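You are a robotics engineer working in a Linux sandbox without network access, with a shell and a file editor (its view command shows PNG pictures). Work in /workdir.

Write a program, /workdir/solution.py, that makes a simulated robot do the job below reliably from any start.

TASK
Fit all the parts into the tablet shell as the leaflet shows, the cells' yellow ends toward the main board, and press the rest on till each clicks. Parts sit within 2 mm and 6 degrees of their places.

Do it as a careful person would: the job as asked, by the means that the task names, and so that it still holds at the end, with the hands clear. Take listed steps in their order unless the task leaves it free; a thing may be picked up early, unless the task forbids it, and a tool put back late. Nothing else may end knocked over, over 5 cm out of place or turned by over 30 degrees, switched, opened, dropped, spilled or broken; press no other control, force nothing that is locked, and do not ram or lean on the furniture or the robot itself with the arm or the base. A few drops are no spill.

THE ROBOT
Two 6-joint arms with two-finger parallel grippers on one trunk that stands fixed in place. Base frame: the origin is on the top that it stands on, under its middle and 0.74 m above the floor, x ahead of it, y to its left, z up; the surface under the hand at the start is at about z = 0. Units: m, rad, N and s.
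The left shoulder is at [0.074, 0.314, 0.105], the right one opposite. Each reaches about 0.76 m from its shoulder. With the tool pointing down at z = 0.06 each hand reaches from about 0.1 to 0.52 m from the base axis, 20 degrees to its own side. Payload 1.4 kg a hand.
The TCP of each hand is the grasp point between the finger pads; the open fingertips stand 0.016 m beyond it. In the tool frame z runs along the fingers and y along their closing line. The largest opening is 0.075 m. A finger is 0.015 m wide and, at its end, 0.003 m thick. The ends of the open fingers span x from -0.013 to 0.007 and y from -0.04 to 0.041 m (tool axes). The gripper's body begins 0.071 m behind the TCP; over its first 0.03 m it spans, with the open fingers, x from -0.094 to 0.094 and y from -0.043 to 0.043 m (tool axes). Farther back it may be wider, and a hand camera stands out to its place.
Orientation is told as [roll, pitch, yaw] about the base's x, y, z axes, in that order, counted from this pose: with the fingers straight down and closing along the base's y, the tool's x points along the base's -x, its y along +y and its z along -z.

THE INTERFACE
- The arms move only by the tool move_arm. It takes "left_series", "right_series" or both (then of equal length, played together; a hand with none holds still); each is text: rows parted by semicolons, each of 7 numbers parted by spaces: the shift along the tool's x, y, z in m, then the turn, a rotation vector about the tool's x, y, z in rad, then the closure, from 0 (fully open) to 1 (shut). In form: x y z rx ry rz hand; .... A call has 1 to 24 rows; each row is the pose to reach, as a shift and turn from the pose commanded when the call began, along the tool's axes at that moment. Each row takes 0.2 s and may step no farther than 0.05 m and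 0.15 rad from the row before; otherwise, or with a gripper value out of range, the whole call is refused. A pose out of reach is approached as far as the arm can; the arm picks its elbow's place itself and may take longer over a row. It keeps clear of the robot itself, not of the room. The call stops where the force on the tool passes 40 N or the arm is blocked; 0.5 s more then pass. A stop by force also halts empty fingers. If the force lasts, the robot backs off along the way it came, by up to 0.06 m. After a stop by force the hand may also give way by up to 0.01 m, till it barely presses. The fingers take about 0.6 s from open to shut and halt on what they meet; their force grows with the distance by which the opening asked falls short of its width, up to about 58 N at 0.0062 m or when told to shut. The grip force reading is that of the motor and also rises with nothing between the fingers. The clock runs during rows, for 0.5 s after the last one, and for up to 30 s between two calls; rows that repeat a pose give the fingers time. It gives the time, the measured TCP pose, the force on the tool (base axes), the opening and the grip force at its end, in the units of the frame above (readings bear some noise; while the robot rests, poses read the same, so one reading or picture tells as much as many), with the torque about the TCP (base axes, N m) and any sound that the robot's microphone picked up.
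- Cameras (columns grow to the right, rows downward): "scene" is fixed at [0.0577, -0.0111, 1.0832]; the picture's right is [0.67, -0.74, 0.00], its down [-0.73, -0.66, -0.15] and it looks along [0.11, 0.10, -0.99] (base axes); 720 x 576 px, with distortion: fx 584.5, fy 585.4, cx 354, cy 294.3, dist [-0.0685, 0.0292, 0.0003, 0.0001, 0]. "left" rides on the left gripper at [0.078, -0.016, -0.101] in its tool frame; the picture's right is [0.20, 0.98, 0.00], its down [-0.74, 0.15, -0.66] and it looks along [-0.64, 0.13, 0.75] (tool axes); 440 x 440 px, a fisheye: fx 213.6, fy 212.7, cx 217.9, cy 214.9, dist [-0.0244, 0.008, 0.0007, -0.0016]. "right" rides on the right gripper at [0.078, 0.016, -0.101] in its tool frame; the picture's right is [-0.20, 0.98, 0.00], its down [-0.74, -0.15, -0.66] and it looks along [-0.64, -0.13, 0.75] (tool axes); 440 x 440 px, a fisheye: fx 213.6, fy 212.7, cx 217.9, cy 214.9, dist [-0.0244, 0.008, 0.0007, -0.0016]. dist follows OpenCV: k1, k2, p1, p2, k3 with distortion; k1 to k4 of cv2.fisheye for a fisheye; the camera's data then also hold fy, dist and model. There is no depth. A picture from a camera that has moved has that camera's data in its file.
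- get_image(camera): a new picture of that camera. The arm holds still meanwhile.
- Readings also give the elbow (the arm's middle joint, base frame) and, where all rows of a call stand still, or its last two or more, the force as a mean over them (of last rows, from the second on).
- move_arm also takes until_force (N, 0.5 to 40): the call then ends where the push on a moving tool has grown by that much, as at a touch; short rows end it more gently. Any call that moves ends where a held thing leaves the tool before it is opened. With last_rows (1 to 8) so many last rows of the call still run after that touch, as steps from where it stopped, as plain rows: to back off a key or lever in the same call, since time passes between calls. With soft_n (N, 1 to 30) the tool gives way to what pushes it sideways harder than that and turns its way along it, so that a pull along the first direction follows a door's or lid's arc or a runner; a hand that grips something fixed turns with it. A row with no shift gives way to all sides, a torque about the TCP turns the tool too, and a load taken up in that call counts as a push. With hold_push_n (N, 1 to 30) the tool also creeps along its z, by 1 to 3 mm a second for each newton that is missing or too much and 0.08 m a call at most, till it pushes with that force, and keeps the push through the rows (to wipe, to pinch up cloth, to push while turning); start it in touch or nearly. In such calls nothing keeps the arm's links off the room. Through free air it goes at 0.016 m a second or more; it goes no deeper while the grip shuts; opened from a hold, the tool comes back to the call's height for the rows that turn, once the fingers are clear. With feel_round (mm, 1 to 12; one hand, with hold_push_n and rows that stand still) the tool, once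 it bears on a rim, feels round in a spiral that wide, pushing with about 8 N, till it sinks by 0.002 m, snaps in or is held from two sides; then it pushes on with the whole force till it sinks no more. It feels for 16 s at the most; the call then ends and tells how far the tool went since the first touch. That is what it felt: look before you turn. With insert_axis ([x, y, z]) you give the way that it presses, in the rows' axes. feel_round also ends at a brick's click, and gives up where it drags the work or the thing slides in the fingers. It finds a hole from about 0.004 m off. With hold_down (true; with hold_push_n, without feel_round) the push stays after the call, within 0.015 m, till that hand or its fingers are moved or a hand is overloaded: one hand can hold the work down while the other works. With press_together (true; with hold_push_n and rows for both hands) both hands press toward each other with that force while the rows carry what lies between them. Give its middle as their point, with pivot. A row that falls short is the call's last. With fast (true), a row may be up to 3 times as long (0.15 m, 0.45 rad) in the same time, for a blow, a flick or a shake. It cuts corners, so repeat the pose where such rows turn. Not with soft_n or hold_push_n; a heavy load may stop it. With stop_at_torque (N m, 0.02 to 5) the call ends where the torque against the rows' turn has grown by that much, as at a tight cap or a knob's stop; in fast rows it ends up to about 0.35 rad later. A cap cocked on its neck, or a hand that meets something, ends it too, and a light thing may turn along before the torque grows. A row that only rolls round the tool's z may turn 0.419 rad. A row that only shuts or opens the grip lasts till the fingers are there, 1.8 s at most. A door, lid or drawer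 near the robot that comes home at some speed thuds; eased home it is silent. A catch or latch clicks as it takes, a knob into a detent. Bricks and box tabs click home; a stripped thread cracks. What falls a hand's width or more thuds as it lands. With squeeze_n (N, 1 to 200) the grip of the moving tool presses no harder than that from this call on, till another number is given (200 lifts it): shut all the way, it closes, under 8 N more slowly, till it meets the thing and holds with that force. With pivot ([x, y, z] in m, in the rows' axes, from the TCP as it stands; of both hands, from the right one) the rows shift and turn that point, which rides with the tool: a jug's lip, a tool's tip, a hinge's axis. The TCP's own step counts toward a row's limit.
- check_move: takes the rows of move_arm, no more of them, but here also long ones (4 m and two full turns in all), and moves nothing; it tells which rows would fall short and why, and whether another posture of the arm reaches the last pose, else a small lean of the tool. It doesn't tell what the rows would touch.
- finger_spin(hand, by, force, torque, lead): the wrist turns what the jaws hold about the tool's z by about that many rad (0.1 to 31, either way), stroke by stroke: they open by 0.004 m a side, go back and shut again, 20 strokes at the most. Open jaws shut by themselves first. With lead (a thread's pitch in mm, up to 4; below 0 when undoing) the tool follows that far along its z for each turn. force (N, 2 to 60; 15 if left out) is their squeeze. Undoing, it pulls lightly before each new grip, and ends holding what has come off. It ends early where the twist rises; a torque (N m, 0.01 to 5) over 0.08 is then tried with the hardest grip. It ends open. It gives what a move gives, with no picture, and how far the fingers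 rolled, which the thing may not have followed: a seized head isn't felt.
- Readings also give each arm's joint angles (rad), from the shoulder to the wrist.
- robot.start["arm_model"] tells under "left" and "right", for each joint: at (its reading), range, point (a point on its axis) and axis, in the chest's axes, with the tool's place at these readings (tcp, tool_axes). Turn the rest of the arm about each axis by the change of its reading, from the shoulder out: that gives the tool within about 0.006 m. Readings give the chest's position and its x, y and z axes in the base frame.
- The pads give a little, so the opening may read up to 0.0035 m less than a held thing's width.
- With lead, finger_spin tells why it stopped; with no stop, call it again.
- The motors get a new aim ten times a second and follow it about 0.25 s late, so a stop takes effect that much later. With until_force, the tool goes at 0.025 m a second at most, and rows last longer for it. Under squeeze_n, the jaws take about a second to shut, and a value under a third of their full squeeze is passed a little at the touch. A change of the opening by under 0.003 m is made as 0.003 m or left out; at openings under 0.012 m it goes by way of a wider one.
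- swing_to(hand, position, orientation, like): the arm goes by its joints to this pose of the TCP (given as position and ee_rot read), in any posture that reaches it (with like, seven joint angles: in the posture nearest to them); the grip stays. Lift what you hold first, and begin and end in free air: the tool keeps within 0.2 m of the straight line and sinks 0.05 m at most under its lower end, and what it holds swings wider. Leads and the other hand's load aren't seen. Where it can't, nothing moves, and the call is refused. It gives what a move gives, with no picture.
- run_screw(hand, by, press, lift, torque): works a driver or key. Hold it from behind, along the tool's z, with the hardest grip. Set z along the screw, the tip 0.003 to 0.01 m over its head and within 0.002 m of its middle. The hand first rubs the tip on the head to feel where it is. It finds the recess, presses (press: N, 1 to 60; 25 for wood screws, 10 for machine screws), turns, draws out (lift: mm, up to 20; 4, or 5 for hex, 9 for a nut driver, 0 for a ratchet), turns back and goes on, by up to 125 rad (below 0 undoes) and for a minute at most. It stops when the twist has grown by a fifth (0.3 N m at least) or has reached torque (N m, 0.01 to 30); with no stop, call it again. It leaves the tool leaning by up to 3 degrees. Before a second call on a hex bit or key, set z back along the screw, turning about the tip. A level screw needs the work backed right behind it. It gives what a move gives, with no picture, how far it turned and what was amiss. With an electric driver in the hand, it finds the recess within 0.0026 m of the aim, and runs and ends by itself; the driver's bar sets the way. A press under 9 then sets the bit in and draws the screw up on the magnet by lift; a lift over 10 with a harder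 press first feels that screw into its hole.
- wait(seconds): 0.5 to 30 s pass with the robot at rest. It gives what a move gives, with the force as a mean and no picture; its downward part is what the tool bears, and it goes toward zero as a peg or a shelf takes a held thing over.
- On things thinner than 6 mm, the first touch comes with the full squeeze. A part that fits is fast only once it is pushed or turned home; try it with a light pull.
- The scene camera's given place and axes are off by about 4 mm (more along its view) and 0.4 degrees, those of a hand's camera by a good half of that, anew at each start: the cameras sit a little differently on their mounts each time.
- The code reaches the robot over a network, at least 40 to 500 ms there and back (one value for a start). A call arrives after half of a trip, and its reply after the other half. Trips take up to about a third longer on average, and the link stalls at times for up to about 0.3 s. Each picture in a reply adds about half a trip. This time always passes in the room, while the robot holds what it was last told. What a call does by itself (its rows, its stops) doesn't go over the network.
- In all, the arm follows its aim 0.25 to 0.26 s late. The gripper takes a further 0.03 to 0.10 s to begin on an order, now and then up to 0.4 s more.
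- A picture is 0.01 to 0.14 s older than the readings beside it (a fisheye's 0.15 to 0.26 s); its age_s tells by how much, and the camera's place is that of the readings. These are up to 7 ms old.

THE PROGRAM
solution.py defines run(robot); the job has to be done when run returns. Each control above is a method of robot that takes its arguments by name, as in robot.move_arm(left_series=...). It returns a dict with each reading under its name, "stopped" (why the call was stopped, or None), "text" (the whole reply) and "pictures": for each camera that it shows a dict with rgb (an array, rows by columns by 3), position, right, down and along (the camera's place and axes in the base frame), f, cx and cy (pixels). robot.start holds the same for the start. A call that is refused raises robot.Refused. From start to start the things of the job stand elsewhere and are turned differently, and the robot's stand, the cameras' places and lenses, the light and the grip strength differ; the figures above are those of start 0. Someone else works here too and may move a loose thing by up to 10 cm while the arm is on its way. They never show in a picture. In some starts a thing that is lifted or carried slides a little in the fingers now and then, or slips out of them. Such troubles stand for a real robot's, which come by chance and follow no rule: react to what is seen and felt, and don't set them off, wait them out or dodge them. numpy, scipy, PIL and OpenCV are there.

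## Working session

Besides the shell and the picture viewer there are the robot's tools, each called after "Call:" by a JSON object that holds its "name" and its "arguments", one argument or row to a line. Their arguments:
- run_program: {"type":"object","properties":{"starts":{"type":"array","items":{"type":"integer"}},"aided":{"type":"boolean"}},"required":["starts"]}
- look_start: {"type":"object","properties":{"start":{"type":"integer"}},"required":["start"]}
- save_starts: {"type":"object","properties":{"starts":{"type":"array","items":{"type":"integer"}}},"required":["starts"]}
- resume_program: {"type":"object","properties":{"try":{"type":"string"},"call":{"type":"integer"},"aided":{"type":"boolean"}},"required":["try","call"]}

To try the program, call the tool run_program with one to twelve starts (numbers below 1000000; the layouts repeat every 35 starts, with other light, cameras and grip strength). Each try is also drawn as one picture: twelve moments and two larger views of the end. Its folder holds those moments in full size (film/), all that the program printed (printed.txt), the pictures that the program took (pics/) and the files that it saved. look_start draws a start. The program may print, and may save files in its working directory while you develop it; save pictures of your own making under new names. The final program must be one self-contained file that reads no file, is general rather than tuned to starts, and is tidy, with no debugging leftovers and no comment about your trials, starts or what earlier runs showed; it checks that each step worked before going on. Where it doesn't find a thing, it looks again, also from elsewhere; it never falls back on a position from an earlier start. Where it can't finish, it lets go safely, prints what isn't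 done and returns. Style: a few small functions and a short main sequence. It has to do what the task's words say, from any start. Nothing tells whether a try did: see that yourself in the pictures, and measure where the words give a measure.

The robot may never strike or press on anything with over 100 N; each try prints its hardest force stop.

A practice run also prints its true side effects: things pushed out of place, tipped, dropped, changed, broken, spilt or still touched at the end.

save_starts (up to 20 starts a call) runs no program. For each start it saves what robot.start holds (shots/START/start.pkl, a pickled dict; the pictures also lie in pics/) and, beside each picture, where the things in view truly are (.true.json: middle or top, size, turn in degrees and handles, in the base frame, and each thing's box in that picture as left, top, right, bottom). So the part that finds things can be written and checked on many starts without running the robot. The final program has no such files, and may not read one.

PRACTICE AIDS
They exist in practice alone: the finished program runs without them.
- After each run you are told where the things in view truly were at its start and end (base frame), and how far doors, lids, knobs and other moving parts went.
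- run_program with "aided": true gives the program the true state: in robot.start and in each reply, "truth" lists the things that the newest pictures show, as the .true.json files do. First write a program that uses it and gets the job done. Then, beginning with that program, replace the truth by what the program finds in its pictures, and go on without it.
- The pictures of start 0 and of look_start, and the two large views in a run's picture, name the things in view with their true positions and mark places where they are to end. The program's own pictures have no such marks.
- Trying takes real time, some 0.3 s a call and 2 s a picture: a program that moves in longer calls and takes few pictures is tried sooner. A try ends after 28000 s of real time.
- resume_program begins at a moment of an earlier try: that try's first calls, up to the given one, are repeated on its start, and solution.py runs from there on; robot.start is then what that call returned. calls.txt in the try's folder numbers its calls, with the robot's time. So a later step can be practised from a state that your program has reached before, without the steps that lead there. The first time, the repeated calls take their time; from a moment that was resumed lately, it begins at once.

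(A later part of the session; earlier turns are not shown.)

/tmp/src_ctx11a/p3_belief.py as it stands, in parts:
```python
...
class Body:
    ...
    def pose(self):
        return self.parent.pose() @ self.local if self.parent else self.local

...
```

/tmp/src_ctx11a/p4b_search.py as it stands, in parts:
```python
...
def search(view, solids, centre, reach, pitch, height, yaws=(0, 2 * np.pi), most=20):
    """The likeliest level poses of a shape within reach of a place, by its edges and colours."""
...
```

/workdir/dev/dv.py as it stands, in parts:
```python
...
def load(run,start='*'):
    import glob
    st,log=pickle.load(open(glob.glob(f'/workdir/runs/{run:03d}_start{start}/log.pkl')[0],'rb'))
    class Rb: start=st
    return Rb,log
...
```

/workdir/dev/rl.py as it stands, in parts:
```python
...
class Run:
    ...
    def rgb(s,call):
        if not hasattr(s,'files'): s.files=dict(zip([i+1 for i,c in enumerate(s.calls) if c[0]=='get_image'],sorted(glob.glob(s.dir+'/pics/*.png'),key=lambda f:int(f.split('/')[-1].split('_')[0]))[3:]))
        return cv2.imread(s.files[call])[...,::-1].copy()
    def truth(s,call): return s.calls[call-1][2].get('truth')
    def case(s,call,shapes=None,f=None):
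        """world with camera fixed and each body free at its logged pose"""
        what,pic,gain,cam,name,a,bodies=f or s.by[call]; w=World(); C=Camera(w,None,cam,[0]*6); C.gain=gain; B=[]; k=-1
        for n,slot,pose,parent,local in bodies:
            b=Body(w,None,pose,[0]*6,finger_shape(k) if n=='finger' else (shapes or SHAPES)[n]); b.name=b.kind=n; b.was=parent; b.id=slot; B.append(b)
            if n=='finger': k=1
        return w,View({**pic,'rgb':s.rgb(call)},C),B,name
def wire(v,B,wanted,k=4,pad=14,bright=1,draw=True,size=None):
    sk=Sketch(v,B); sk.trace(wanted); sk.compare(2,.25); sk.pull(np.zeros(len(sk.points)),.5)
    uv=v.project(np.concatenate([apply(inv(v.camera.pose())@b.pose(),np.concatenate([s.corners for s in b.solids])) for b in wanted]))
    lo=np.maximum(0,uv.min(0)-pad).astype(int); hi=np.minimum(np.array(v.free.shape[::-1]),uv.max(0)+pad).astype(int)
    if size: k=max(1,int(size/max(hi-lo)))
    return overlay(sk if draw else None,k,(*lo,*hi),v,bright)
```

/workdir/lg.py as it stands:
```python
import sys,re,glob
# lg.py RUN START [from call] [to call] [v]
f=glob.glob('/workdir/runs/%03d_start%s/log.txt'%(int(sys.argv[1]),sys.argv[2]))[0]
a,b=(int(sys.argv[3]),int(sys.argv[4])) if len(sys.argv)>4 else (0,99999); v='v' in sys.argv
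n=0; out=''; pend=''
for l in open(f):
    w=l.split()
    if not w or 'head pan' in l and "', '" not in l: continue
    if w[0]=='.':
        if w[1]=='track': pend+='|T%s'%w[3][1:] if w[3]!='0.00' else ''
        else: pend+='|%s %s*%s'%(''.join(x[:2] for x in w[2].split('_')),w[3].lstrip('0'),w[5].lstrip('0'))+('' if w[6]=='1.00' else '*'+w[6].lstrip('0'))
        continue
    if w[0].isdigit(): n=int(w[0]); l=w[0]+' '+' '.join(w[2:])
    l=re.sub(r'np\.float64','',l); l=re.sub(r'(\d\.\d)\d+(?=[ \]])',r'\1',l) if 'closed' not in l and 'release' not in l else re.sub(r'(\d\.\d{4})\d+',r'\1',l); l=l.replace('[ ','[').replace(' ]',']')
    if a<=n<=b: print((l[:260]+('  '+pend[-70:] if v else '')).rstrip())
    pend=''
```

Call:
{"name": "run_program", "arguments": {
  "starts": [308,310,311,312,313,314],
  "aided": true
}}

```text
start 308: the program ran to its end; ended at 1082 s after 1048 calls; force stops 1, the hardest at 63 N; side effects: none; picture: runs/034_start308/film.png
truly, at the start (base frame, m): battery cell middle [0.537, 0.305, 0.002], turned 12.0 degrees; battery cell middle [0.129, 0.042, 0.002], turned 71.0 degrees; main board middle [0.274, -0.41, 0.002], turned 128.0 degrees; short ribbon middle [0.221, -0.273, 0.013], turned -92.0 degrees; short ribbon middle [0.219, -0.317, 0.013], turned -92.0 degrees; speaker box middle [0.221, 0.336, 0.015], turned -69.0 degrees; speaker box middle [0.237, 0.295, 0.015], turned -69.0 degrees; speaker box middle [0.252, 0.254, 0.015], turned -69.0 degrees; speaker box middle [0.268, 0.213, 0.015], turned -69.0 degrees; large camera middle [0.179, 0.25, 0.015], turned -69.0 degrees; small camera middle [0.197, 0.203, 0.015], turned -69.0 degrees; vibration motor middle [0.161, 0.296, 0.014],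 turned -69.0 degrees; charging board middle [0.223, -0.207, 0.014], turned 88.0 degrees; long ribbon middle [0.354, -0.327, 0.013], turned -92.0 degrees; long shield can middle [0.289, -0.263, 0.013], turned -92.0 degrees; short shield can middle [0.291, -0.203, 0.013], turned -92.0 degrees
truly, at the end (base frame, m): battery cell middle [0.301, -0.05, 0.02], turned -90.0 degrees; battery cell middle [0.301, 0.03, 0.02], turned -90.0 degrees; main board middle [0.363, -0.01, 0.021], turned -90.0 degrees; short ribbon middle [0.34, 0.03, 0.024], turned -90.0 degrees; short ribbon middle [0.34, -0.05, 0.024], turned -88.0 degrees; speaker box middle [0.267, 0.089, 0.021], turned -90.0 degrees; speaker box middle [0.267, -0.109, 0.021], turned -90.0 degrees; speaker box middle [0.363, 0.089, 0.021], turned -90.0 degrees; speaker box middle [0.363, -0.109, 0.021], turned -90.0 degrees; large camera middle [0.365, 0.06, 0.021], turned -89.0 degrees; small camera middle [0.365, -0.08, 0.02], turned -89.0 degrees; vibration motor middle [0.315, 0.089, 0.02], turned -90.0 degrees; charging board middle [0.248, -0.01, 0.02], turned -90.0 degrees; long ribbon middle [0.302, -0.01, 0.024], turned -90.0 degrees; long shield can middle [0.369, 0.014, 0.023], turned -90.0 degrees; short shield can middle [0.369, -0.032, 0.023], turned -90.0 degrees

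start 310: the program ran to its end; ended at 797 s after 469 calls; force stops 0; side effects: none; picture: runs/034_start310/film.png
truly, at the start (base frame, m): battery cell middle [0.142, 0.164, 0.002], turned 6.0 degrees; battery cell middle [0.144, 0.402, 0.006], turned -171.0 degrees; main board middle [0.145, -0.061, 0.005], turned -168.0 degrees; short ribbon middle [0.201, -0.169, 0.013], turned -94.0 degrees; short ribbon middle [0.198, -0.213, 0.013], turned -94.0 degrees; speaker box middle [0.253, 0.438, 0.015], turned -73.0 degrees; speaker box middle [0.266, 0.396, 0.015], turned -73.0 degrees; speaker box middle [0.279, 0.354, 0.015], turned -73.0 degrees; speaker box middle [0.292, 0.312, 0.015], turned -73.0 degrees; large camera middle [0.206, 0.355, 0.015], turned -73.0 degrees; small camera middle [0.22, 0.307, 0.015], turned -73.0 degrees; vibration motor middle [0.191, 0.403, 0.014], turned -73.0 degrees; charging board middle [0.206, -0.103, 0.014], turned 86.0 degrees; long ribbon middle [0.332, -0.227, 0.013], turned -94.0 degrees; long shield can middle [0.27, -0.161, 0.013], turned -94.0 degrees; short shield can middle [0.274, -0.101, 0.013], turned -94.0 degrees
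truly, at the end (base frame, m): battery cell middle [0.301, 0.13, 0.02], turned -90.0 degrees; battery cell middle [0.144, 0.402, 0.006], turned -171.0 degrees; main board middle [0.363, 0.09, 0.021], turned -90.0 degrees; short ribbon middle [0.201, -0.169, 0.013], turned -94.0 degrees; short ribbon middle [0.198, -0.213, 0.013], turned -94.0 degrees; speaker box middle [0.253, 0.438, 0.015], turned -73.0 degrees; speaker box middle [0.266, 0.396, 0.015], turned -73.0 degrees; speaker box middle [0.279, 0.354, 0.015], turned -73.0 degrees; speaker box middle [0.292, 0.312, 0.015], turned -73.0 degrees; large camera middle [0.206, 0.355, 0.015], turned -73.0 degrees; small camera middle [0.22, 0.307, 0.015], turned -73.0 degrees; vibration motor middle [0.191, 0.403, 0.014], turned -73.0 degrees; charging board middle [0.248, 0.09, 0.02], turned -91.0 degrees; long ribbon middle [0.332, -0.227, 0.013], turned -94.0 degrees; long shield can middle [0.27, -0.161, 0.013], turned -94.0 degrees; short shield can middle [0.274, -0.101, 0.013], turned -94.0 degrees
Stopped, as the cell is not found. Not fitted: cell, speaker, speaker, speaker, speaker, motor, large camera, small camera, spreader, long can, short can, short ribbon, short ribbon, long ribbon

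start 311: the program ran to its end; ended at 963 s after 814 calls; force stops 1, the hardest at 40 N; side effects: none; picture: runs/034_start311/film.png
truly, at the start (base frame, m): battery cell middle [0.152, 0.151, 0.002], turned 46.0 degrees; battery cell middle [0.206, -0.052, 0.006], turned -159.0 degrees; main board middle [0.302, -0.382, 0.013], turned -93.0 degrees; short ribbon middle [0.256, -0.405, 0.013], turned -64.0 degrees; short ribbon middle [0.275, -0.445, 0.013], turned -65.0 degrees; speaker box middle [0.337, 0.252, 0.015], turned -87.0 degrees; speaker box middle [0.339, 0.208, 0.015], turned -87.0 degrees; speaker box middle [0.342, 0.164, 0.015], turned -87.0 degrees; speaker box middle [0.344, 0.12, 0.015], turned -87.0 degrees; large camera middle [0.271, 0.182, 0.015], turned -87.0 degrees; small camera middle [0.273, 0.132, 0.015], turned -87.0 degrees; vibration motor middle [0.268, 0.232, 0.014], turned -87.0 degrees; charging board middle [0.228, -0.346, 0.014], turned 116.0 degrees; long ribbon middle [0.399, -0.39, 0.013], turned -64.0 degrees; long shield can middle [0.312, -0.364, 0.014], turned -64.0 degrees; short shield can middle [0.286, -0.31, 0.013], turned -64.0 degrees
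truly, at the end (base frame, m): battery cell middle [0.301, -0.1, 0.02], turned -90.0 degrees; battery cell middle [0.301, -0.02, 0.02], turned -90.0 degrees; main board middle [0.363, -0.06, 0.021], turned -90.0 degrees; short ribbon middle [0.34, -0.02, 0.024], turned -89.0 degrees; short ribbon middle [0.34, -0.1, 0.024], turned -89.0 degrees; speaker box middle [0.267, -0.159, 0.021], turned -90.0 degrees; speaker box middle [0.363, 0.039, 0.021], turned -90.0 degrees; speaker box middle [0.267, 0.039, 0.021], turned -90.0 degrees; speaker box middle [0.363, -0.159, 0.021], turned -90.0 degrees; large camera middle [0.365, 0.01, 0.021], turned -90.0 degrees; small camera middle [0.365, -0.13, 0.02], turned -90.0 degrees; vibration motor middle [0.315, 0.039, 0.02], turned -89.0 degrees; charging board middle [0.248, -0.06, 0.02], turned -90.0 degrees; long ribbon middle [0.302, -0.06, 0.024], turned -91.0 degrees; copper heat spreader middle [0.369, -0.057, 0.024], turned -90.0 degrees

start 312: the program ran to its end; ended at 1007 s after 996 calls; force stops 0; side effects: none; picture: runs/034_start312/film.png
truly, at the start (base frame, m): battery cell middle [0.473, -0.105, 0.002], turned 154.0 degrees; battery cell middle [0.126, -0.026, 0.005], turned 161.0 degrees; short ribbon middle [0.269, -0.676, 0.013], turned -93.0 degrees; short ribbon middle [0.267, -0.72, 0.013], turned -93.0 degrees; speaker box middle [0.246, -0.056, 0.015], turned -100.0 degrees; speaker box middle [0.238, -0.099, 0.015], turned -100.0 degrees; speaker box middle [0.231, -0.143, 0.015], turned -100.0 degrees; speaker box middle [0.224, -0.186, 0.015], turned -100.0 degrees; large camera middle [0.166, -0.109, 0.015], turned -100.0 degrees; small camera middle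 [0.157, -0.158, 0.015], turned -100.0 degrees; vibration motor middle [0.174, -0.06, 0.014], turned -100.0 degrees; charging board middle [0.273, -0.61, 0.014], turned 87.0 degrees; long ribbon middle [0.402, -0.731, 0.013], turned -93.0 degrees; long shield can middle [0.338, -0.667, 0.013], turned -93.0 degrees; short shield can middle [0.341, -0.607, 0.013], turned -93.0 degrees; copper heat spreader middle [0.389, -0.639, 0.013], turned -93.0 degrees
truly, at the end (base frame, m): battery cell middle [0.301, -0.45, 0.02], turned -90.0 degrees; battery cell middle [0.301, -0.37, 0.02], turned -90.0 degrees; main board middle [0.363, -0.41, 0.021], turned -90.0 degrees; short ribbon middle [0.34, -0.45, 0.024], turned -90.0 degrees; short ribbon middle [0.341, -0.37, 0.024], turned -90.0 degrees; speaker box middle [0.267, -0.509, 0.021], turned -90.0 degrees; speaker box middle [0.363, -0.311, 0.021], turned -90.0 degrees; speaker box middle [0.363, -0.509, 0.021], turned -89.0 degrees; speaker box middle [0.267, -0.311, 0.021], turned -90.0 degrees; large camera middle [0.365, -0.34, 0.021], turned -90.0 degrees; small camera middle [0.365, -0.48, 0.02], turned -90.0 degrees; vibration motor middle [0.315, -0.311, 0.02], turned -90.0 degrees; charging board middle [0.248, -0.41, 0.02], turned -90.0 degrees; long ribbon middle [0.302, -0.41, 0.024], turned -90.0 degrees; long shield can middle [0.369, -0.386, 0.023], turned -90.0 degrees; short shield can middle [0.369, -0.432, 0.023], turned -90.0 degrees
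Stopped, as the spreader does not stay in its seat. Not fitted: spreader

start 313: the program ran to its end; ended at 793 s after 720 calls; force stops 0; side effects: none; picture: runs/034_start313/film.png
truly, at the start (base frame, m): battery cell middle [0.492, 0.298, 0.005], turned 152.0 degrees; battery cell middle [0.245, 0.445, 0.006], turned 67.0 degrees; main board middle [0.166, -0.383, 0.002], turned 52.0 degrees; short ribbon middle [0.241, -0.278, 0.013], turned -92.0 degrees; short ribbon middle [0.239, -0.322, 0.013], turned -92.0 degrees; speaker box middle [0.327, 0.31, 0.015], turned -88.0 degrees; speaker box middle [0.329, 0.266, 0.015], turned -88.0 degrees; speaker box middle [0.33, 0.222, 0.015], turned -88.0 degrees; speaker box middle [0.332, 0.178, 0.015], turned -88.0 degrees; large camera middle [0.26, 0.241, 0.015], turned -88.0 degrees; small camera middle [0.261, 0.191, 0.015], turned -88.0 degrees; vibration motor middle [0.258, 0.291, 0.014], turned -88.0 degrees; charging board middle [0.244, -0.212, 0.014], turned 88.0 degrees; long ribbon middle [0.374, -0.332, 0.013], turned -92.0 degrees; long shield can middle [0.309, -0.268, 0.013], turned -92.0 degrees; short shield can middle [0.312, -0.208, 0.013], turned -92.0 degrees
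truly, at the end (base frame, m): battery cell middle [0.301, 0.03, 0.02], turned -90.0 degrees; battery cell middle [0.301, -0.05, 0.02], turned -90.0 degrees; main board middle [0.363, -0.01, 0.021], turned -90.0 degrees; short ribbon middle [0.341, -0.05, 0.024], turned -92.0 degrees; short ribbon middle [0.34, 0.03, 0.024], turned -90.0 degrees; speaker box middle [0.267, -0.109, 0.021], turned -90.0 degrees; speaker box middle [0.363, -0.109, 0.021], turned -90.0 degrees; speaker box middle [0.363, 0.089, 0.021], turned -90.0 degrees; speaker box middle [0.267, 0.089, 0.021], turned -90.0 degrees; large camera middle [0.365, 0.06, 0.021], turned -89.0 degrees; small camera middle [0.365, -0.08, 0.02], turned -89.0 degrees; vibration motor middle [0.315, 0.089, 0.02], turned -90.0 degrees; charging board middle [0.248, -0.01, 0.02], turned -90.0 degrees; long ribbon middle [0.302, -0.01, 0.024], turned -90.0 degrees; long shield can middle [0.369, 0.014, 0.023], turned -90.0 degrees; short shield can middle [0.369, -0.032, 0.023], turned -90.0 degrees

start 314: the program ran to its end; ended at 894 s after 765 calls; force stops 0; side effects: none; picture: runs/034_start314/film.png
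truly, at the start (base frame, m): battery cell middle [0.161, 0.47, 0.002], turned 97.0 degrees; battery cell middle [0.393, 0.375, 0.014], turned -106.0 degrees; main board middle [0.411, -0.326, 0.002], turned -25.0 degrees; short ribbon middle [0.255, -0.183, 0.013], turned -84.0 degrees; short ribbon middle [0.26, -0.227, 0.013], turned -84.0 degrees; speaker box middle [0.319, 0.402, 0.015], turned -88.0 degrees; speaker box middle [0.321, 0.358, 0.015], turned -88.0 degrees; speaker box middle [0.323, 0.314, 0.015], turned -88.0 degrees; speaker box middle [0.325, 0.27, 0.015], turned -88.0 degrees; large camera middle [0.252, 0.333, 0.015], turned -88.0 degrees; small camera middle [0.254, 0.283, 0.015], turned -88.0 degrees; vibration motor middle [0.25, 0.383, 0.014], turned -88.0 degrees; charging board middle [0.248, -0.117, 0.014], turned 96.0 degrees; long ribbon middle [0.395, -0.216, 0.013], turned -84.0 degrees; long shield can middle [0.322, -0.163, 0.013], turned -84.0 degrees; short shield can middle [0.315, -0.103, 0.013], turned -84.0 degrees
truly, at the end (base frame, m): battery cell middle [0.301, 0.05, 0.02], turned -90.0 degrees; battery cell middle [0.301, 0.13, 0.02], turned -90.0 degrees; main board middle [0.363, 0.09, 0.021], turned -90.0 degrees; short ribbon middle [0.34, 0.13, 0.024], turned -88.0 degrees; short ribbon middle [0.341, 0.05, 0.024], turned -91.0 degrees; speaker box middle [0.363, -0.009, 0.021], turned -90.0 degrees; speaker box middle [0.267, -0.009, 0.021], turned -90.0 degrees; speaker box middle [0.363, 0.189, 0.021], turned -90.0 degrees; speaker box middle [0.267, 0.189, 0.021], turned -90.0 degrees; large camera middle [0.365, 0.16, 0.021], turned -90.0 degrees; small camera middle [0.365, 0.02, 0.02], turned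 -90.0 degrees; vibration motor middle [0.315, 0.189, 0.02], turned -89.0 degrees; charging board middle [0.248, 0.09, 0.02], turned -90.0 degrees; long ribbon middle [0.302, 0.09, 0.024], turned -90.0 degrees; long shield can middle [0.369, 0.114, 0.023], turned -90.0 degrees; copper heat spreader middle [0.369, 0.093, 0.024], turned -90.0 degrees
```

```bash
cd /workdir && python3 ls.py 034
```

```text
308 | 51:mabo R3 R2 cdpP+ | 222:mo chk*3 L10 cdspP+ | 298:laca L3 c~dspP+ | 398:smca L4 cdppppppppspp !force+ | 570:sp L1 cdpppppP+ | 682:sp L4 f L5 cdppppspP+ | 992:sp R2 cdpP+ END1048
310 | 134:ce chk*171 !lean !lean !chk !lean !lean !chk !reach !chk !chk !reach END469
311 | 154:ce chk*3 R3 cd+ | 198:mo L2 cdpp !force+ | 368:sp L1 cdppppspP+ | 504:sp R4 cd | 658:lori R1 cdsP+ | 775:sp R3 cdP+ END814
312 | 136:ce R5 cd | 387:sp R1 cdspP+ | 568:lori R7 cdP+ | 701:sp R3 c !left !reach | 723:sp R3 R17 f | 735:sp R7 c !left | 751:sp R17 c !left | 774:sp R19 DRAG | 797:sp R5 f R10 c | 826:sp R20 DRAG | 841:sp R5 f R11 !left c | 863:sp R22~ | 887:sp R23 c | 910:sp R25 c | 935:sp R25 DRAG | 950:sp R5 f R21 DRAG | 971:sp R5 f | 979:sp R25 DRAG END996
313 | 35:mabo R8 cdpP+ | 680:sp R2 cdpP+ END720
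314 | 21:mabo R7 cd | 714:sp R5 cdpP+ END765
```

```bash
cd /workdir && python3 lg.py 034 310 0 470 | cut -c1-200 | grep -v "miss" | awk '{k=$2" "$3; if (k==prev && ($2=="plan"||$2=="!")) {n++; if (n>2) next} else n=0; prev=k; print}' | awk 'NR<=40 || NR%12==0' | head -90
```

```text
5 found shell score 0.9 [312.4 92.8 -0.0] -90.30060949029705
6 scene [312.5 92.6 -0.0] -90.29681532602868
7 found right tray score 0.8 [279.6 -155.3 -0.0] -94.52386089901987
7 settled [7.4 7.9]
7 found cell score 0.8 [139.7 166.2 0.1] 6.106466997555242
12 found left tray score 0.6 [286.3 380.5 0.0] -73.20718227799263
15 settled [-137.3 -8.6]
15 found cell score 0.6 [59.1 -224.9 0.0] 87.63102348428099
15 settled [-0.4 185.3]
15 found main board score 0.6 [143.6 -60.8 2.1] -168.85039566616555
15 PART main board 0
15 plan 3.2 left lean 0.0 (1, 0, np.False_) True [0. 48. 19.3]
31 closed 0.0112 [1.01 -0.76 -0.62 0.3 -3.85 -2.96] plan z 1.4 [0.5 0.5 4.6]
32 clasp [-0.0 0.4 0.9 2.5 -1.4 10.9]
36 in hand [-0.07 0.43 0.98 10.93 -2.19 12.09] release 0.0033 0.72
40 drop [0.1 0.3 3.0 -0.5 -2.1 1.2]
43 lies [-0.0 -0.0 1.4 -0.7 -4.1 -1.2]
47 laid [-0.1 -0.0 1.4 -0.8 -5.8 -3.1]
53 press (0, 0) 13 [0.8 0.4 10.7] []
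54 press (0, 0) 22 [-0.2 0.5 19.5] ['snap']
58 DONE main board [0.0 0.0 0.0 -0.4 -0.4 0.1]
58 PART charging board 0
58 plan 2.6 left lean 0.0 (1, 0, np.False_) True [0. -67. 18.]
71 closed 0.0112 [-0.51 -0.31 -0.76 -4.22 14.06 5.] plan z 1.9 [-0.2 -1. 2.8]
72 clasp [0.0 -0.3 0.6 9.4 -14.5 3.6]
77 in hand [0.01 -0.32 0.67 8.32 -21.48 9.23] release 0.0033 0.53
81 drop [-0.2 -0.2 2.4 -0.4 8.2 5.2]
84 lies [-0.0 -0.4 1.4 -4.3 5.4 3.2]
88 laid [-0.1 -0.3 1.2 -7.6 6.7 1.0]
92 press (-9, 0) 13 [0.7 0.8 12.4] []
93 press (-9, 0) 22 [-1.2 1.2 22.1] ['snap']
96 DONE charging board [0.0 0.1 0.0 -0.1 0.9 -11.0]
96 PART cell 0
96 plan 2.8 left lean 0.0 (0, 0, np.False_) False [-40. -14. 18.]
106 closed 0.0652 [-0.99 -0.32 -0.64 4.27 4.76 0.33] plan z 0.3 [0.1 -0.7 2.]
107 clasp [0.6 -0.0 0.5 -4.4 -4.8 1.3]
110 in hand [0.67 -0.03 0.69 -7.21 -4.07 1.25] release 0.0033 0.76
130 drop [-0.1 -0.2 2.9 -2.1 -1.6 2.1]
133 lies [-0.1 -0.1 0.4 -2.9 2.5 2.1]
134 DONE cell [0.0 -0.1 0.0 -0.0 -0.0 1.9]
137 plan 8.3 left lean -0.3 (2, 2, np.False_) False [-60. -139.9 0.]
143 plan 10.3 left lean -0.1 (4, 2, np.False_) True [-60. -139.9 0.]
152 plan 14.5 right lean 0.2 (0, 0, np.True_) True [-60. -139.9 0.]
161 plan 18.0 left lean -0.1 (1, 0, np.False_) True [40. -14. 18.]
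170 plan 20.2 left lean 0.2 (1, 0, np.True_) True [40. -14. 18.]
185 plan 21.4 left lean -0.1 (1, 2, np.False_) True [-60. -139.9 0.]
191 plan 23.2 left lean 0.1 (5, 2, np.False_) True [-60. -139.9 0.]
203 plan 24.9 right lean -0.5 (0, 0, np.False_) False [-60. -139.9 0.]
215 plan 26.0 left lean -0.2 (2, 2, np.False_) True [-60. -139.9 0.]
224 plan 26.2 right lean -0.2 (2, 0, np.False_) True [-60. -139.9 0.]
233 plan 26.7 left lean -0.3 (1, 0, np.False_) True [40. -14. 18.]
239 plan 27.5 right lean -0.3 (5, 0, np.False_) False [40. -14. 18.]
251 plan 28.2 left lean -0.2 (4, 2, np.False_) True [-60. -139.9 0.]
260 plan 29.1 right lean 0.0 (5, 0, np.False_) True [40. -14. 18.]
269 plan 29.3 left lean -0.3 (4, 2, np.False_) True [-60. -139.9 0.]
275 plan 30.4 right lean 0.3 (3, 2, np.True_) True [40. -14. 18.]
284 plan 30.8 right lean 0.0 (3, 0, np.False_) True [40. -14. 18.]
290 plan 31.2 left lean -0.4 (4, 2, np.False_) True [-60. -139.9 0.]
302 plan 31.5 right lean 0.4 (5, 0, np.True_) True [-60. -139.9 0.]
308 plan 32.3 left lean -0.5 (5, 2, np.False_) True [0. -139.9 0.]
320 plan 32.8 right lean -0.3 (1, 0, np.False_) True [40. -14. 18.]
326 plan 33.6 right lean -0.2 (5, 2, np.False_) True [-60. -139.9 0.]
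332 plan 34.0 right lean 0.2 (3, 0, np.True_) True [-60. -139.9 0.]
338 plan 35.1 right lean -0.2 (3, 2, np.False_) True [-60. -139.9 0.]
350 plan 36.0 right lean -0.5 (2, 0, np.False_) True [-60. -139.9 0.]
356 plan 37.8 right lean -0.4 (0, 0, np.False_) True [-60. -139.9 0.]
362 plan 39.4 right lean -0.3 (5, 0, np.False_) True [40. -14. 18.]
368 plan 40.9 right lean -0.2 (3, 2, np.False_) True [-60. -139.9 0.]
377 ! move_arm ['the right upper arm leant on something, up to 16 N', 'stopped in row 18 (right hand): the arm was blocked (upper arm on something outside); the commanded pose is now the measured one'
```

```bash
cd /workdir && python3 lg.py 034 310 372 470 v | cut -c1-260 | grep -v "miss" | head -40; grep -n "match cell" runs/034_start310/log.txt | awk '{s=$5*$7*$8; if (s>.2) print}' | cut -c1-100 | awk 'NR<14 || NR>400' | head -50
```

```text
372 ! check_move ["right hand would fall short: row 4, 5, 6, 7, 8, 9, 10, 11 (row 4: the arm would meet the robot's body; short by 0.0 m and 0.2 rad; no clear posture reaches the last pose from here)"]
372 plan 41.7 right lean -0.5 (4, 0, np.False_) True [-60. -139.9 0.]
373 ! check_move ["right hand would fall short: row 4, 5, 6, 7, 8, 9, 10, 11 (row 4: the arm would meet the robot's body; short by 0.0 m and 0.2 rad; no clear posture reaches the last pose from here)"]
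373 plan 42.1 right lean -0.3 (3, 2, np.False_) True [-60. -139.9 0.]
374 ! check_move ["right hand would fall short: row 6, 7, 8, 9, 10, 11, 12 (row 6: the arm would meet the robot's body; short by 0.0 m and 0.0 rad; no clear posture reaches the last pose from here)"]
377 ! move_arm ['the right upper arm leant on something, up to 16 N', 'stopped in row 18 (right hand): the arm was blocked (upper arm on something outside); the commanded pose is now the measured one']  T.92|ce .49*.03|ce .46*.03|ce .40*.03|ce .28*.04|ce .35*.
385 ! move_arm ['the right upper arm leant on something, up to 19 N', 'stopped in row 4 (right hand): the arm was blocked (upper arm on something outside); the commanded pose is now the measured one']  .40*.03|ce .36*.00*.00|ce .31*.04|ce .39*.03|ce .07*.01|ce
428 ! check_move ["right hand would fall short: row 4, 5, 6, 7, 8, 9, 10, 11, 12 (row 4: the arm would meet the robot's body; short by 0.0 m and 0.0 rad; another posture of the arm reaches the last pose)"]  57*.00*.00|ce .32*.00*.00|ce .44*.00*.00|ce .08*.00*.
433 ! move_arm ['the right forearm leant on something, up to 7 N']  |T.92|ce .40*.00*.00|ce .40*.00*.00|ce .23*.00*.00
434 ! swing_to ['the right forearm leant on something, up to 8 N']
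449 ! check_move ["right hand would fall short: row 5, 6, 7 (row 5: the arm would meet the robot's body; short by 0.0 m and 0.0 rad; another posture of the arm reaches the last pose)"]  57*.09*.00|ce .09*.07*.00|ce .03*.00*.00|ce .03*.00*.00|ce .10*.00*.00
450 ! move_arm ["right hand out of reach, approached as far as the arm can: row 16 (row 16: the arm would meet the robot's body; short by 0.0 m and 0.0 rad)"]
454 ! check_move ["right hand would fall short: row 2, 3, 4, 5, 6, 7, 8, 9, 10 (row 2: the arm would meet the robot's body; short by 0.0 m and 0.0 rad; no clear posture reaches the last pose from here; it does with the tool turned by [0.035, 0.244, 0.0] rad ab
461 ! check_move ["right hand would fall short: row 3, 4, 5 (row 3: the arm would meet the robot's body; short by 0.0 m and 0.0 rad; another posture of the arm reaches the last pose)"]  .03|ce .23*.03|ce .09*.68*.71|ce .13*.74*.89|ce .14*.67*.50|ce .40*.00
462 ! move_arm ["right hand out of reach, approached as far as the arm can: row 7 (row 7: the arm would meet the robot's body; short by 0.0 m and 0.0 rad)"]
469 END cpu 240.274925429  30*.00*.00|ce .21*.00*.00|ce .40*.00*.00|ce .42*.06*.00|ce .39*.00*.00
24:            . match cell 0.91 74 0.93 1.00 140 166
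30:            . match cell 0.91 74 0.93 1.00 140 166
65:            . match cell 0.68 46 0.88 1.00 65 -227
66:            . match cell 0.70 46 0.87 1.00 59 -226
68:            . match cell 0.68 46 0.85 1.00 65 -233
70:            . match cell 0.70 46 0.87 1.00 59 -225
189:            . match cell 0.81 77 0.97 1.00 142 164
198:            . match cell 0.65 92 0.99 1.00 142 164
201:            . match cell 0.78 92 0.97 0.99 301 127
204:            . match cell 0.82 92 0.94 0.98 303 128
207:            . match cell 0.81 92 0.97 0.94 302 129
210:            . match cell 0.84 92 0.96 0.83 302 128
213:            . match cell 0.80 92 0.97 0.94 301 129
```

```bash
cd /workdir/dev && cat > t101.py <<'E'
import sys
from rl import *
R=Run(34,310)
ims=[R.rgb(15)[...,::-1]]
calls=[i+1 for i,c in enumerate(R.calls) if c[0]=='get_image']
for c in calls:
    if c<16 or c>370:
        f=R.by.get(c); print(c,R.calls[c-1][1],f and (f[3][:3,3]*1e3).round(), [ (t['name'],np.round(t.get('middle',t.get('top')),2).tolist()) for t in R.truth(c) or [] if 'cell' in t['name'] and t.get('middle',[0,0])[1]>.3] )
f=[f for f in R.fits if f[1].get('call')==15 and f[0]=='match' and f[4]=='cell' and f[5][0]>.69][-1]
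w,v,B,name=R.case(15,f=f); b=min([b for b in B if b.name=='cell'],key=lambda b:norm(b.pose()[:2,3]-(.059,-.225)))
a=wire(v,B,[b],pad=30,size=500); s=cv2.resize(R.rgb(15),None,fx=1,fy=1)
H=max(a.shape[0],s.shape[0]); cv2.imwrite('/workdir/v/a.png',np.hstack([np.pad(i,((0,H-i.shape[0]),(0,0),(0,0))) for i in (a,s)])[...,::-1])
E
rm -f ../v/a.png; python3 t101.py | cut -c1-170
```

```text
2 {'camera': 'left'} None []
4 {'camera': 'right'} None []
5 {'camera': 'scene'} [ 101. -166. 1020.] []
6 {'camera': 'scene'} [  96. -164. 1026.] []
7 {'camera': 'scene'} [  96. -164. 1026.] []
12 {'camera': 'left'} [253. 116. 233.] []
15 {'camera': 'left'} [ 42.  16. 221.] []
375 {'camera': 'scene'} [  97. -167. 1026.] []
380 {'camera': 'right'} [ 183. -274.  258.] []
383 {'camera': 'right'} [ -41. -188.  218.] []
388 {'camera': 'right'} [ -39. -191.  215.] []
391 {'camera': 'right'} [ 181. -187.  219.] []
392 {'camera': 'scene'} [  96. -168. 1026.] []
397 {'camera': 'right'} [   6. -188.  218.] []
401 {'camera': 'right'} [ 144. -211.  225.] []
404 {'camera': 'right'} [  95. -294.  192.] []
407 {'camera': 'right'} [ 278. -211.  205.] []
408 {'camera': 'scene'} [  95. -168. 1026.] []
411 {'camera': 'right'} [ 35. -71. 215.] []
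414 {'camera': 'right'} [ 190. -203.  208.] []
417 {'camera': 'right'} [189. -17. 208.] []
420 {'camera': 'right'} [ 46.  82. 193.] []
421 {'camera': 'scene'} [  95. -169. 1026.] []
424 {'camera': 'right'} [  99. -242.  206.] []
427 {'camera': 'right'} [ 87.  27. 193.] []
431 {'camera': 'right'} [ 226. -145.  222.] []
436 {'camera': 'right'} [ 221. -146.  224.] []
437 {'camera': 'scene'} [  96. -170. 1026.] []
441 {'camera': 'right'} [171. -19. 197.] []
445 {'camera': 'right'} [184.  37. 206.] []
448 {'camera': 'right'} [ 307. -100.  184.] []
452 {'camera': 'right'} [ -38. -185.  197.] []
453 {'camera': 'scene'} [  96. -170. 1026.] []
457 {'camera': 'right'} [ 179. -235.  233.] []
460 {'camera': 'right'} [  4. 134. 169.] []
464 {'camera': 'right'} [  0.  30. 191.] []
467 {'camera': 'right'} [ 199. -352.  192.] []
```

View /workdir/v/a.png

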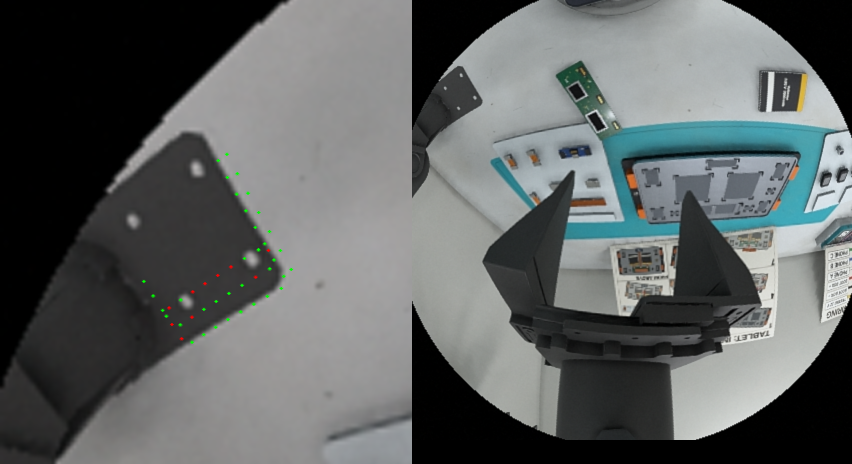

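```bash
cd /workdir && cat dev/t93.py; for r in "375 378" "383 386" "431 435"; do python3 dev/t93.py 034 310 $r | cut -c1-200; done; grep -h "leant on" runs/0[23]*/log.txt | sed 's/.*the \(left\|right\) \(.*\) leant on.*up to \([0-9]*\) N.*/\2 \3/' | sort | uniq -c; grep -l "leant on" runs/0[23]*/log.txt
```

```text
# t93.py RUN START from to : arm state per call
import sys,pickle,numpy as np
run,start,a,b=sys.argv[1:5]
calls,fits=pickle.load(open('/workdir/runs/%03d_start%s/log.pkl'%(int(run),start),'rb'))
for i in range(int(a)-1,min(int(b),len(calls))):
    n,k,r=calls[i]
    if isinstance(r,str): print(i+1,n,'REFUSED',r[:150]); continue
    side='left' if 'left_series' in k or k.get('camera')=='left' or k.get('hand')=='left' else 'right'
    if n=='get_image':
        if len(sys.argv)>5: print(i+1,'img',k['camera'])
        continue
    if n=='check_move': print(i+1,'chk',r['text'][:120].replace('right hand would fall short','')); continue
    q=r[side+'_joint angles']
    print(i+1,n[:4],side[0],str(k.get(side+'_series','')).count(';')+1,(np.array(r[side+'_position'])*1e3).round(1).tolist(),[round(q[j],2) for j in (0,1,3,4,5,6)],r[side+'_grip_width'],r[side+'_contact_force'],{a:b for a,b in k.items() if a in('hold_push_n','squeeze_n')} or '',(r['stopped'] or '')[:70])
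376 chk every row is in reach
377 move r 19 [98.4, -145.0, 130.9] [1.38, -0.52, 2.17, 1.25, 1.75, 0.52] 0.075 [0.4, -0.5, -0.3]  stopped in row 18 (right hand): the arm was blocked (upper arm on some
378 swin r 1 [98.4, -145.0, 130.9] [1.38, -0.52, 2.17, 1.25, 1.75, 0.52] 0.075 [0.0, 0.3, 0.3]  
384 chk every row is in reach
385 move r 5 [43.8, -162.6, 124.3] [1.48, -0.51, 2.2, 1.37, 1.6, 0.89] 0.075 [-0.2, 0.1, -0.1]  stopped in row 4 (right hand): the arm was blocked (upper arm on somet
386 swin r 1 [43.7, -162.5, 124.2] [1.48, -0.51, 2.2, 1.36, 1.6, 0.89] 0.075 [0.2, 0.0, -0.5]  
432 chk every row is in reach
433 move r 24 [129.3, -178.6, 127.9] [1.13, -0.53, 2.18, 1.34, 1.45, -0.77] 0.075 [-0.1, 0.6, 1.0]  
434 swin r 1 [129.6, -178.6, 127.8] [1.13, -0.53, 2.18, 1.34, 1.45, -0.77] 0.075 [1.4, -0.9, 0.1]  
435 move r 22 [319.6, -178.2, 150.6] [0.43, -0.05, 1.76, 1.16, 1.7, 0.59] 0.075 [-1.7, -0.3, -0.6]  
      2 forearm 10
      2 forearm 11
      2 forearm 12
      3 forearm 13
      2 forearm 14
      3 forearm 15
      1 forearm 16
      1 forearm 18
      3 forearm 20
      1 forearm 23
      1 forearm 24
      1 forearm 26
      1 forearm 27
      1 forearm 38
      1 forearm 4
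      1 forearm 42
      1 forearm 46
      1 forearm 53
      2 forearm 7
      2 forearm 8
      2 forearm 9
      1 upper arm 16
      1 upper arm 19
runs/023_start78/log.txt
runs/024_start144/log.txt
runs/024_start174/log.txt
runs/026_start210/log.txt
runs/026_start232/log.txt
runs/029_start292/log.txt
runs/032_start303/log.txt
runs/034_start310/log.txt
```

```bash
cd /workdir/dev && cat > t102.py <<'E'
import pickle,glob,re,numpy as np
for d in ['026_start210','026_start232','029_start292','032_start303','034_start310']:
    try: calls,fits=pickle.load(open(f'/workdir/runs/{d}/log.pkl','rb'))
    except Exception as e: print(d,e); continue
    sh=[b[2] for f in fits for b in f[6] if b[0]=='shell'][-1]
    for i,(n,k,r) in enumerate(calls):
        if isinstance(r,dict) and 'leant on' in r['text']:
            m=re.search(r'the (left|right) (.*) leant on.*?up to (\d+)',r['text']); s=m[1]
            loc=lambda p:((np.linalg.inv(sh)@[*p,1])[:3]*1e3).round().tolist()
            print(d,i+1,m[0][4:].replace(' leant on something, up to',''),'elbow',loc(r[s+'_elbow']),'tcp',loc(r[s+'_position']),[round(r[s+'_joint angles'][j],2) for j in (0,1,3,4,5,6)],bool(r['stopped']))
E
python3 t102.py; python3 -c "
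import pickle,numpy as np
s=pickle.load(open('/workdir/shots/0/start.pkl','rb')); m=s['arm_model']['right']; print(np.round(m['point'],3),m['at'],s['right_elbow'],m['range'])"
```

```text
026_start210 20 right forearm 46 elbow [387.0, -276.0, 365.0] tcp [451.0, -77.0, 162.0] [-0.37, -0.12, 1.79, 1.47, 1.45, -0.07] True
026_start210 21 right forearm 11 elbow [387.0, -274.0, 365.0] tcp [450.0, -76.0, 162.0] [-0.37, -0.12, 1.79, 1.47, 1.45, -0.07] False
026_start232 15 left forearm 13 elbow [-227.0, -265.0, 367.0] tcp [-32.0, -299.0, 153.0] [1.79, -0.13, 1.85, 1.47, 1.58, -0.03] False
026_start232 16 left forearm 12 elbow [-226.0, -264.0, 366.0] tcp [-32.0, -299.0, 153.0] [1.79, -0.13, 1.84, 1.47, 1.58, -0.03] False
026_start232 28 left forearm 14 elbow [-238.0, -262.0, 364.0] tcp [-42.0, -300.0, 152.0] [1.79, -0.18, 1.89, 1.47, 1.57, -0.04] False
026_start232 29 left forearm 13 elbow [-238.0, -262.0, 364.0] tcp [-42.0, -299.0, 152.0] [1.78, -0.18, 1.88, 1.47, 1.56, -0.04] False
026_start232 40 left forearm 15 elbow [-241.0, -262.0, 364.0] tcp [-46.0, -299.0, 151.0] [1.79, -0.19, 1.9, 1.47, 1.57, -0.0] False
026_start232 41 left forearm 14 elbow [-240.0, -262.0, 364.0] tcp [-45.0, -298.0, 151.0] [1.78, -0.18, 1.9, 1.47, 1.57, -0.01] False
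026_start232 45 left forearm 16 elbow [-238.0, -262.0, 364.0] tcp [-46.0, -297.0, 148.0] [1.78, -0.18, 1.91, 1.47, 1.58, 0.0] False
026_start232 46 left forearm 15 elbow [-237.0, -263.0, 364.0] tcp [-45.0, -296.0, 148.0] [1.78, -0.17, 1.9, 1.47, 1.58, 0.01] False
029_start292 23 right forearm 53 elbow [493.0, -286.0, 333.0] tcp [224.0, -194.0, 126.0] [1.2, -0.52, 2.2, 1.16, 1.65, 0.44] True
032_start303 17 right forearm 24 elbow [492.0, -299.0, 335.0] tcp [238.0, -183.0, 154.0] [1.14, -0.5, 2.07, 1.27, 1.68, 0.39] True
034_start310 377 right upper arm 16 elbow [497.0, -268.0, 334.0] tcp [233.0, -212.0, 130.0] [1.38, -0.52, 2.17, 1.25, 1.75, 0.52] True
034_start310 385 right upper arm 19 elbow [498.0, -257.0, 334.0] tcp [252.0, -266.0, 123.0] [1.48, -0.51, 2.2, 1.37, 1.6, 0.89] True
034_start310 433 right forearm 7 elbow [493.0, -296.0, 332.0] tcp [266.0, -181.0, 127.0] [1.13, -0.53, 2.18, 1.34, 1.45, -0.77] False
034_start310 434 right forearm 8 elbow [492.0, -296.0, 332.0] tcp [266.0, -180.0, 127.0] [1.13, -0.53, 2.18, 1.34, 1.45, -0.77] False
[[ 0.06  -0.3   -0.041]
 [ 0.08  -0.3    0.   ]
 [ 0.08  -0.3    0.   ]
 [ 0.196 -0.299  0.237]
 [ 0.448 -0.297  0.257]
 [ 0.484 -0.296  0.182]
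 [ 0.444 -0.297  0.148]] [0.00838, 0.45571, 0.0, 1.27671, 1.44443, 1.56608, 0.00925] [0.1961, -0.299, 0.3418] [[-2.58309, 3.01942], [-1.53589, 2.05949], [0.0, 0.0], [0.03491, 3.05433], [-1.53589, 1.53589], [0.03491, 3.10669], [-2.05949, 2.05949]]
```

```bash
cd /workdir && python3 lg.py 034 312 701 780 | cut -c1-170 | head -64
```

```text
701 DONE short ribbon [0.0 0.2 0.0 0.0 0.0 -0.2]
701 PART spreader 0
701 plan 3.3 right lean -0.1 (1, 0, np.False_) False [-3. 54. 23.9]
708 miss [1.6 -0.4 3.1 6.9 6.4 -5.4] 0.81
710 miss [0.5 0.1 -0.2 4. -0.2 -0.3] 0.78
712 miss [0.7 0.0 -1.3 -0.7 -1.3 -0.9] 0.81
714 miss [-0.3 0.4 -2.1 -1.1 -3.4 2.6] 0.78
716 miss [-0.1 0.3 1.0 2.8 -1.6 -3.0] 0.72
717 closed 0.0175 [-0.3 -0.02 -2.4 -8.43 3.48 3.91] plan z -3.2 [-2.1 1. -0.7]
718 clasp [0.2 -0.0 2.4 9.3 -4.2 0.3]
719 ! move_arm ['stopped in row 4 (right hand): the held thing left the tool; the commanded pose is now the measured one']
721 ! move_arm ['right hand out of reach, approached as far as the arm can: row 3 (row 3: joint 4 at its end (1 is at the shoulder); short by 0.0 m and 0.0 rad)']
723 lies [233.3 20.2 -11.7 7.4 6.0 -49.3]
723 PART spreader 1
723 plan 3.7 right lean -0.1 (0, 0, np.False_) False [-3. 54. 23.9]
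727 shifted [4.5 24. -7.8 -14.2 -9.1 33.4]
727 plan 17.3 right lean -0.2 (0, 0, np.False_) True [-3. 54. 23.9]
735 settled [-22.3 -59.4]
735 found spreader score 0.9 [408.0 -641.8 6.0] -89.87400382874715
735 lies [237.3 44.0 -17.5 -54.7 23.9 5.5]
735 PART spreader 2
735 plan 7.0 right lean -0.2 (1, 0, np.False_) True [-3. 54. 23.9]
742 miss [0.1 -0.1 0.3 31.5 12.3 -3.3] 0.94
744 miss [0.8 0.9 -2.1 7.5 9.9 -5.1] 0.97
747 closed 0.0171 [2.54 -0.6 1.62 13.91 -18.81 -3.01] plan z 0.4 [0.8 -0.8 5.3]
748 clasp [-1.6 -0.0 -2.4 -14.0 21.3 3.9]
749 ! move_arm ['stopped in row 3 (right hand): the held thing left the tool; the commanded pose is now the measured one']
751 lies [239.5 43.0 -19.3 0.1 -0.6 -14.2]
751 PART spreader 3
751 plan 17.1 right lean -0.2 (0, 0, np.False_) True [-3. 54. 23.9]
760 laid [239.6 43.4 -19.6 11.8 -2.0 -18.4]
763 miss [-0.4 2.3 -0.4 -2.0 -3.9 -3.7] 0.95
765 miss [0.6 -0.6 1.4 4.5 3.3 -0.0] 0.95
767 miss [-0.9 0.3 -0.9 -3.0 -4.5 0.6] 0.95
770 closed 0.0171 [2.84 -0.97 -1.54 10.65 -15.65 -0.63] plan z 1.9 [-1.5 1.4 9.1]
771 clasp [-3.1 -0.0 -0.6 -10.9 24.4 3.5]
772 ! move_arm ['stopped in row 3 (right hand): the held thing left the tool; the commanded pose is now the measured one']
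774 lies [239.9 42.4 -19.1 21.6 -0.2 -17.5]
774 PART spreader 4
774 plan 19.1 right lean -0.3 (2, 0, np.False_) True [-3. 54. 23.9]
```

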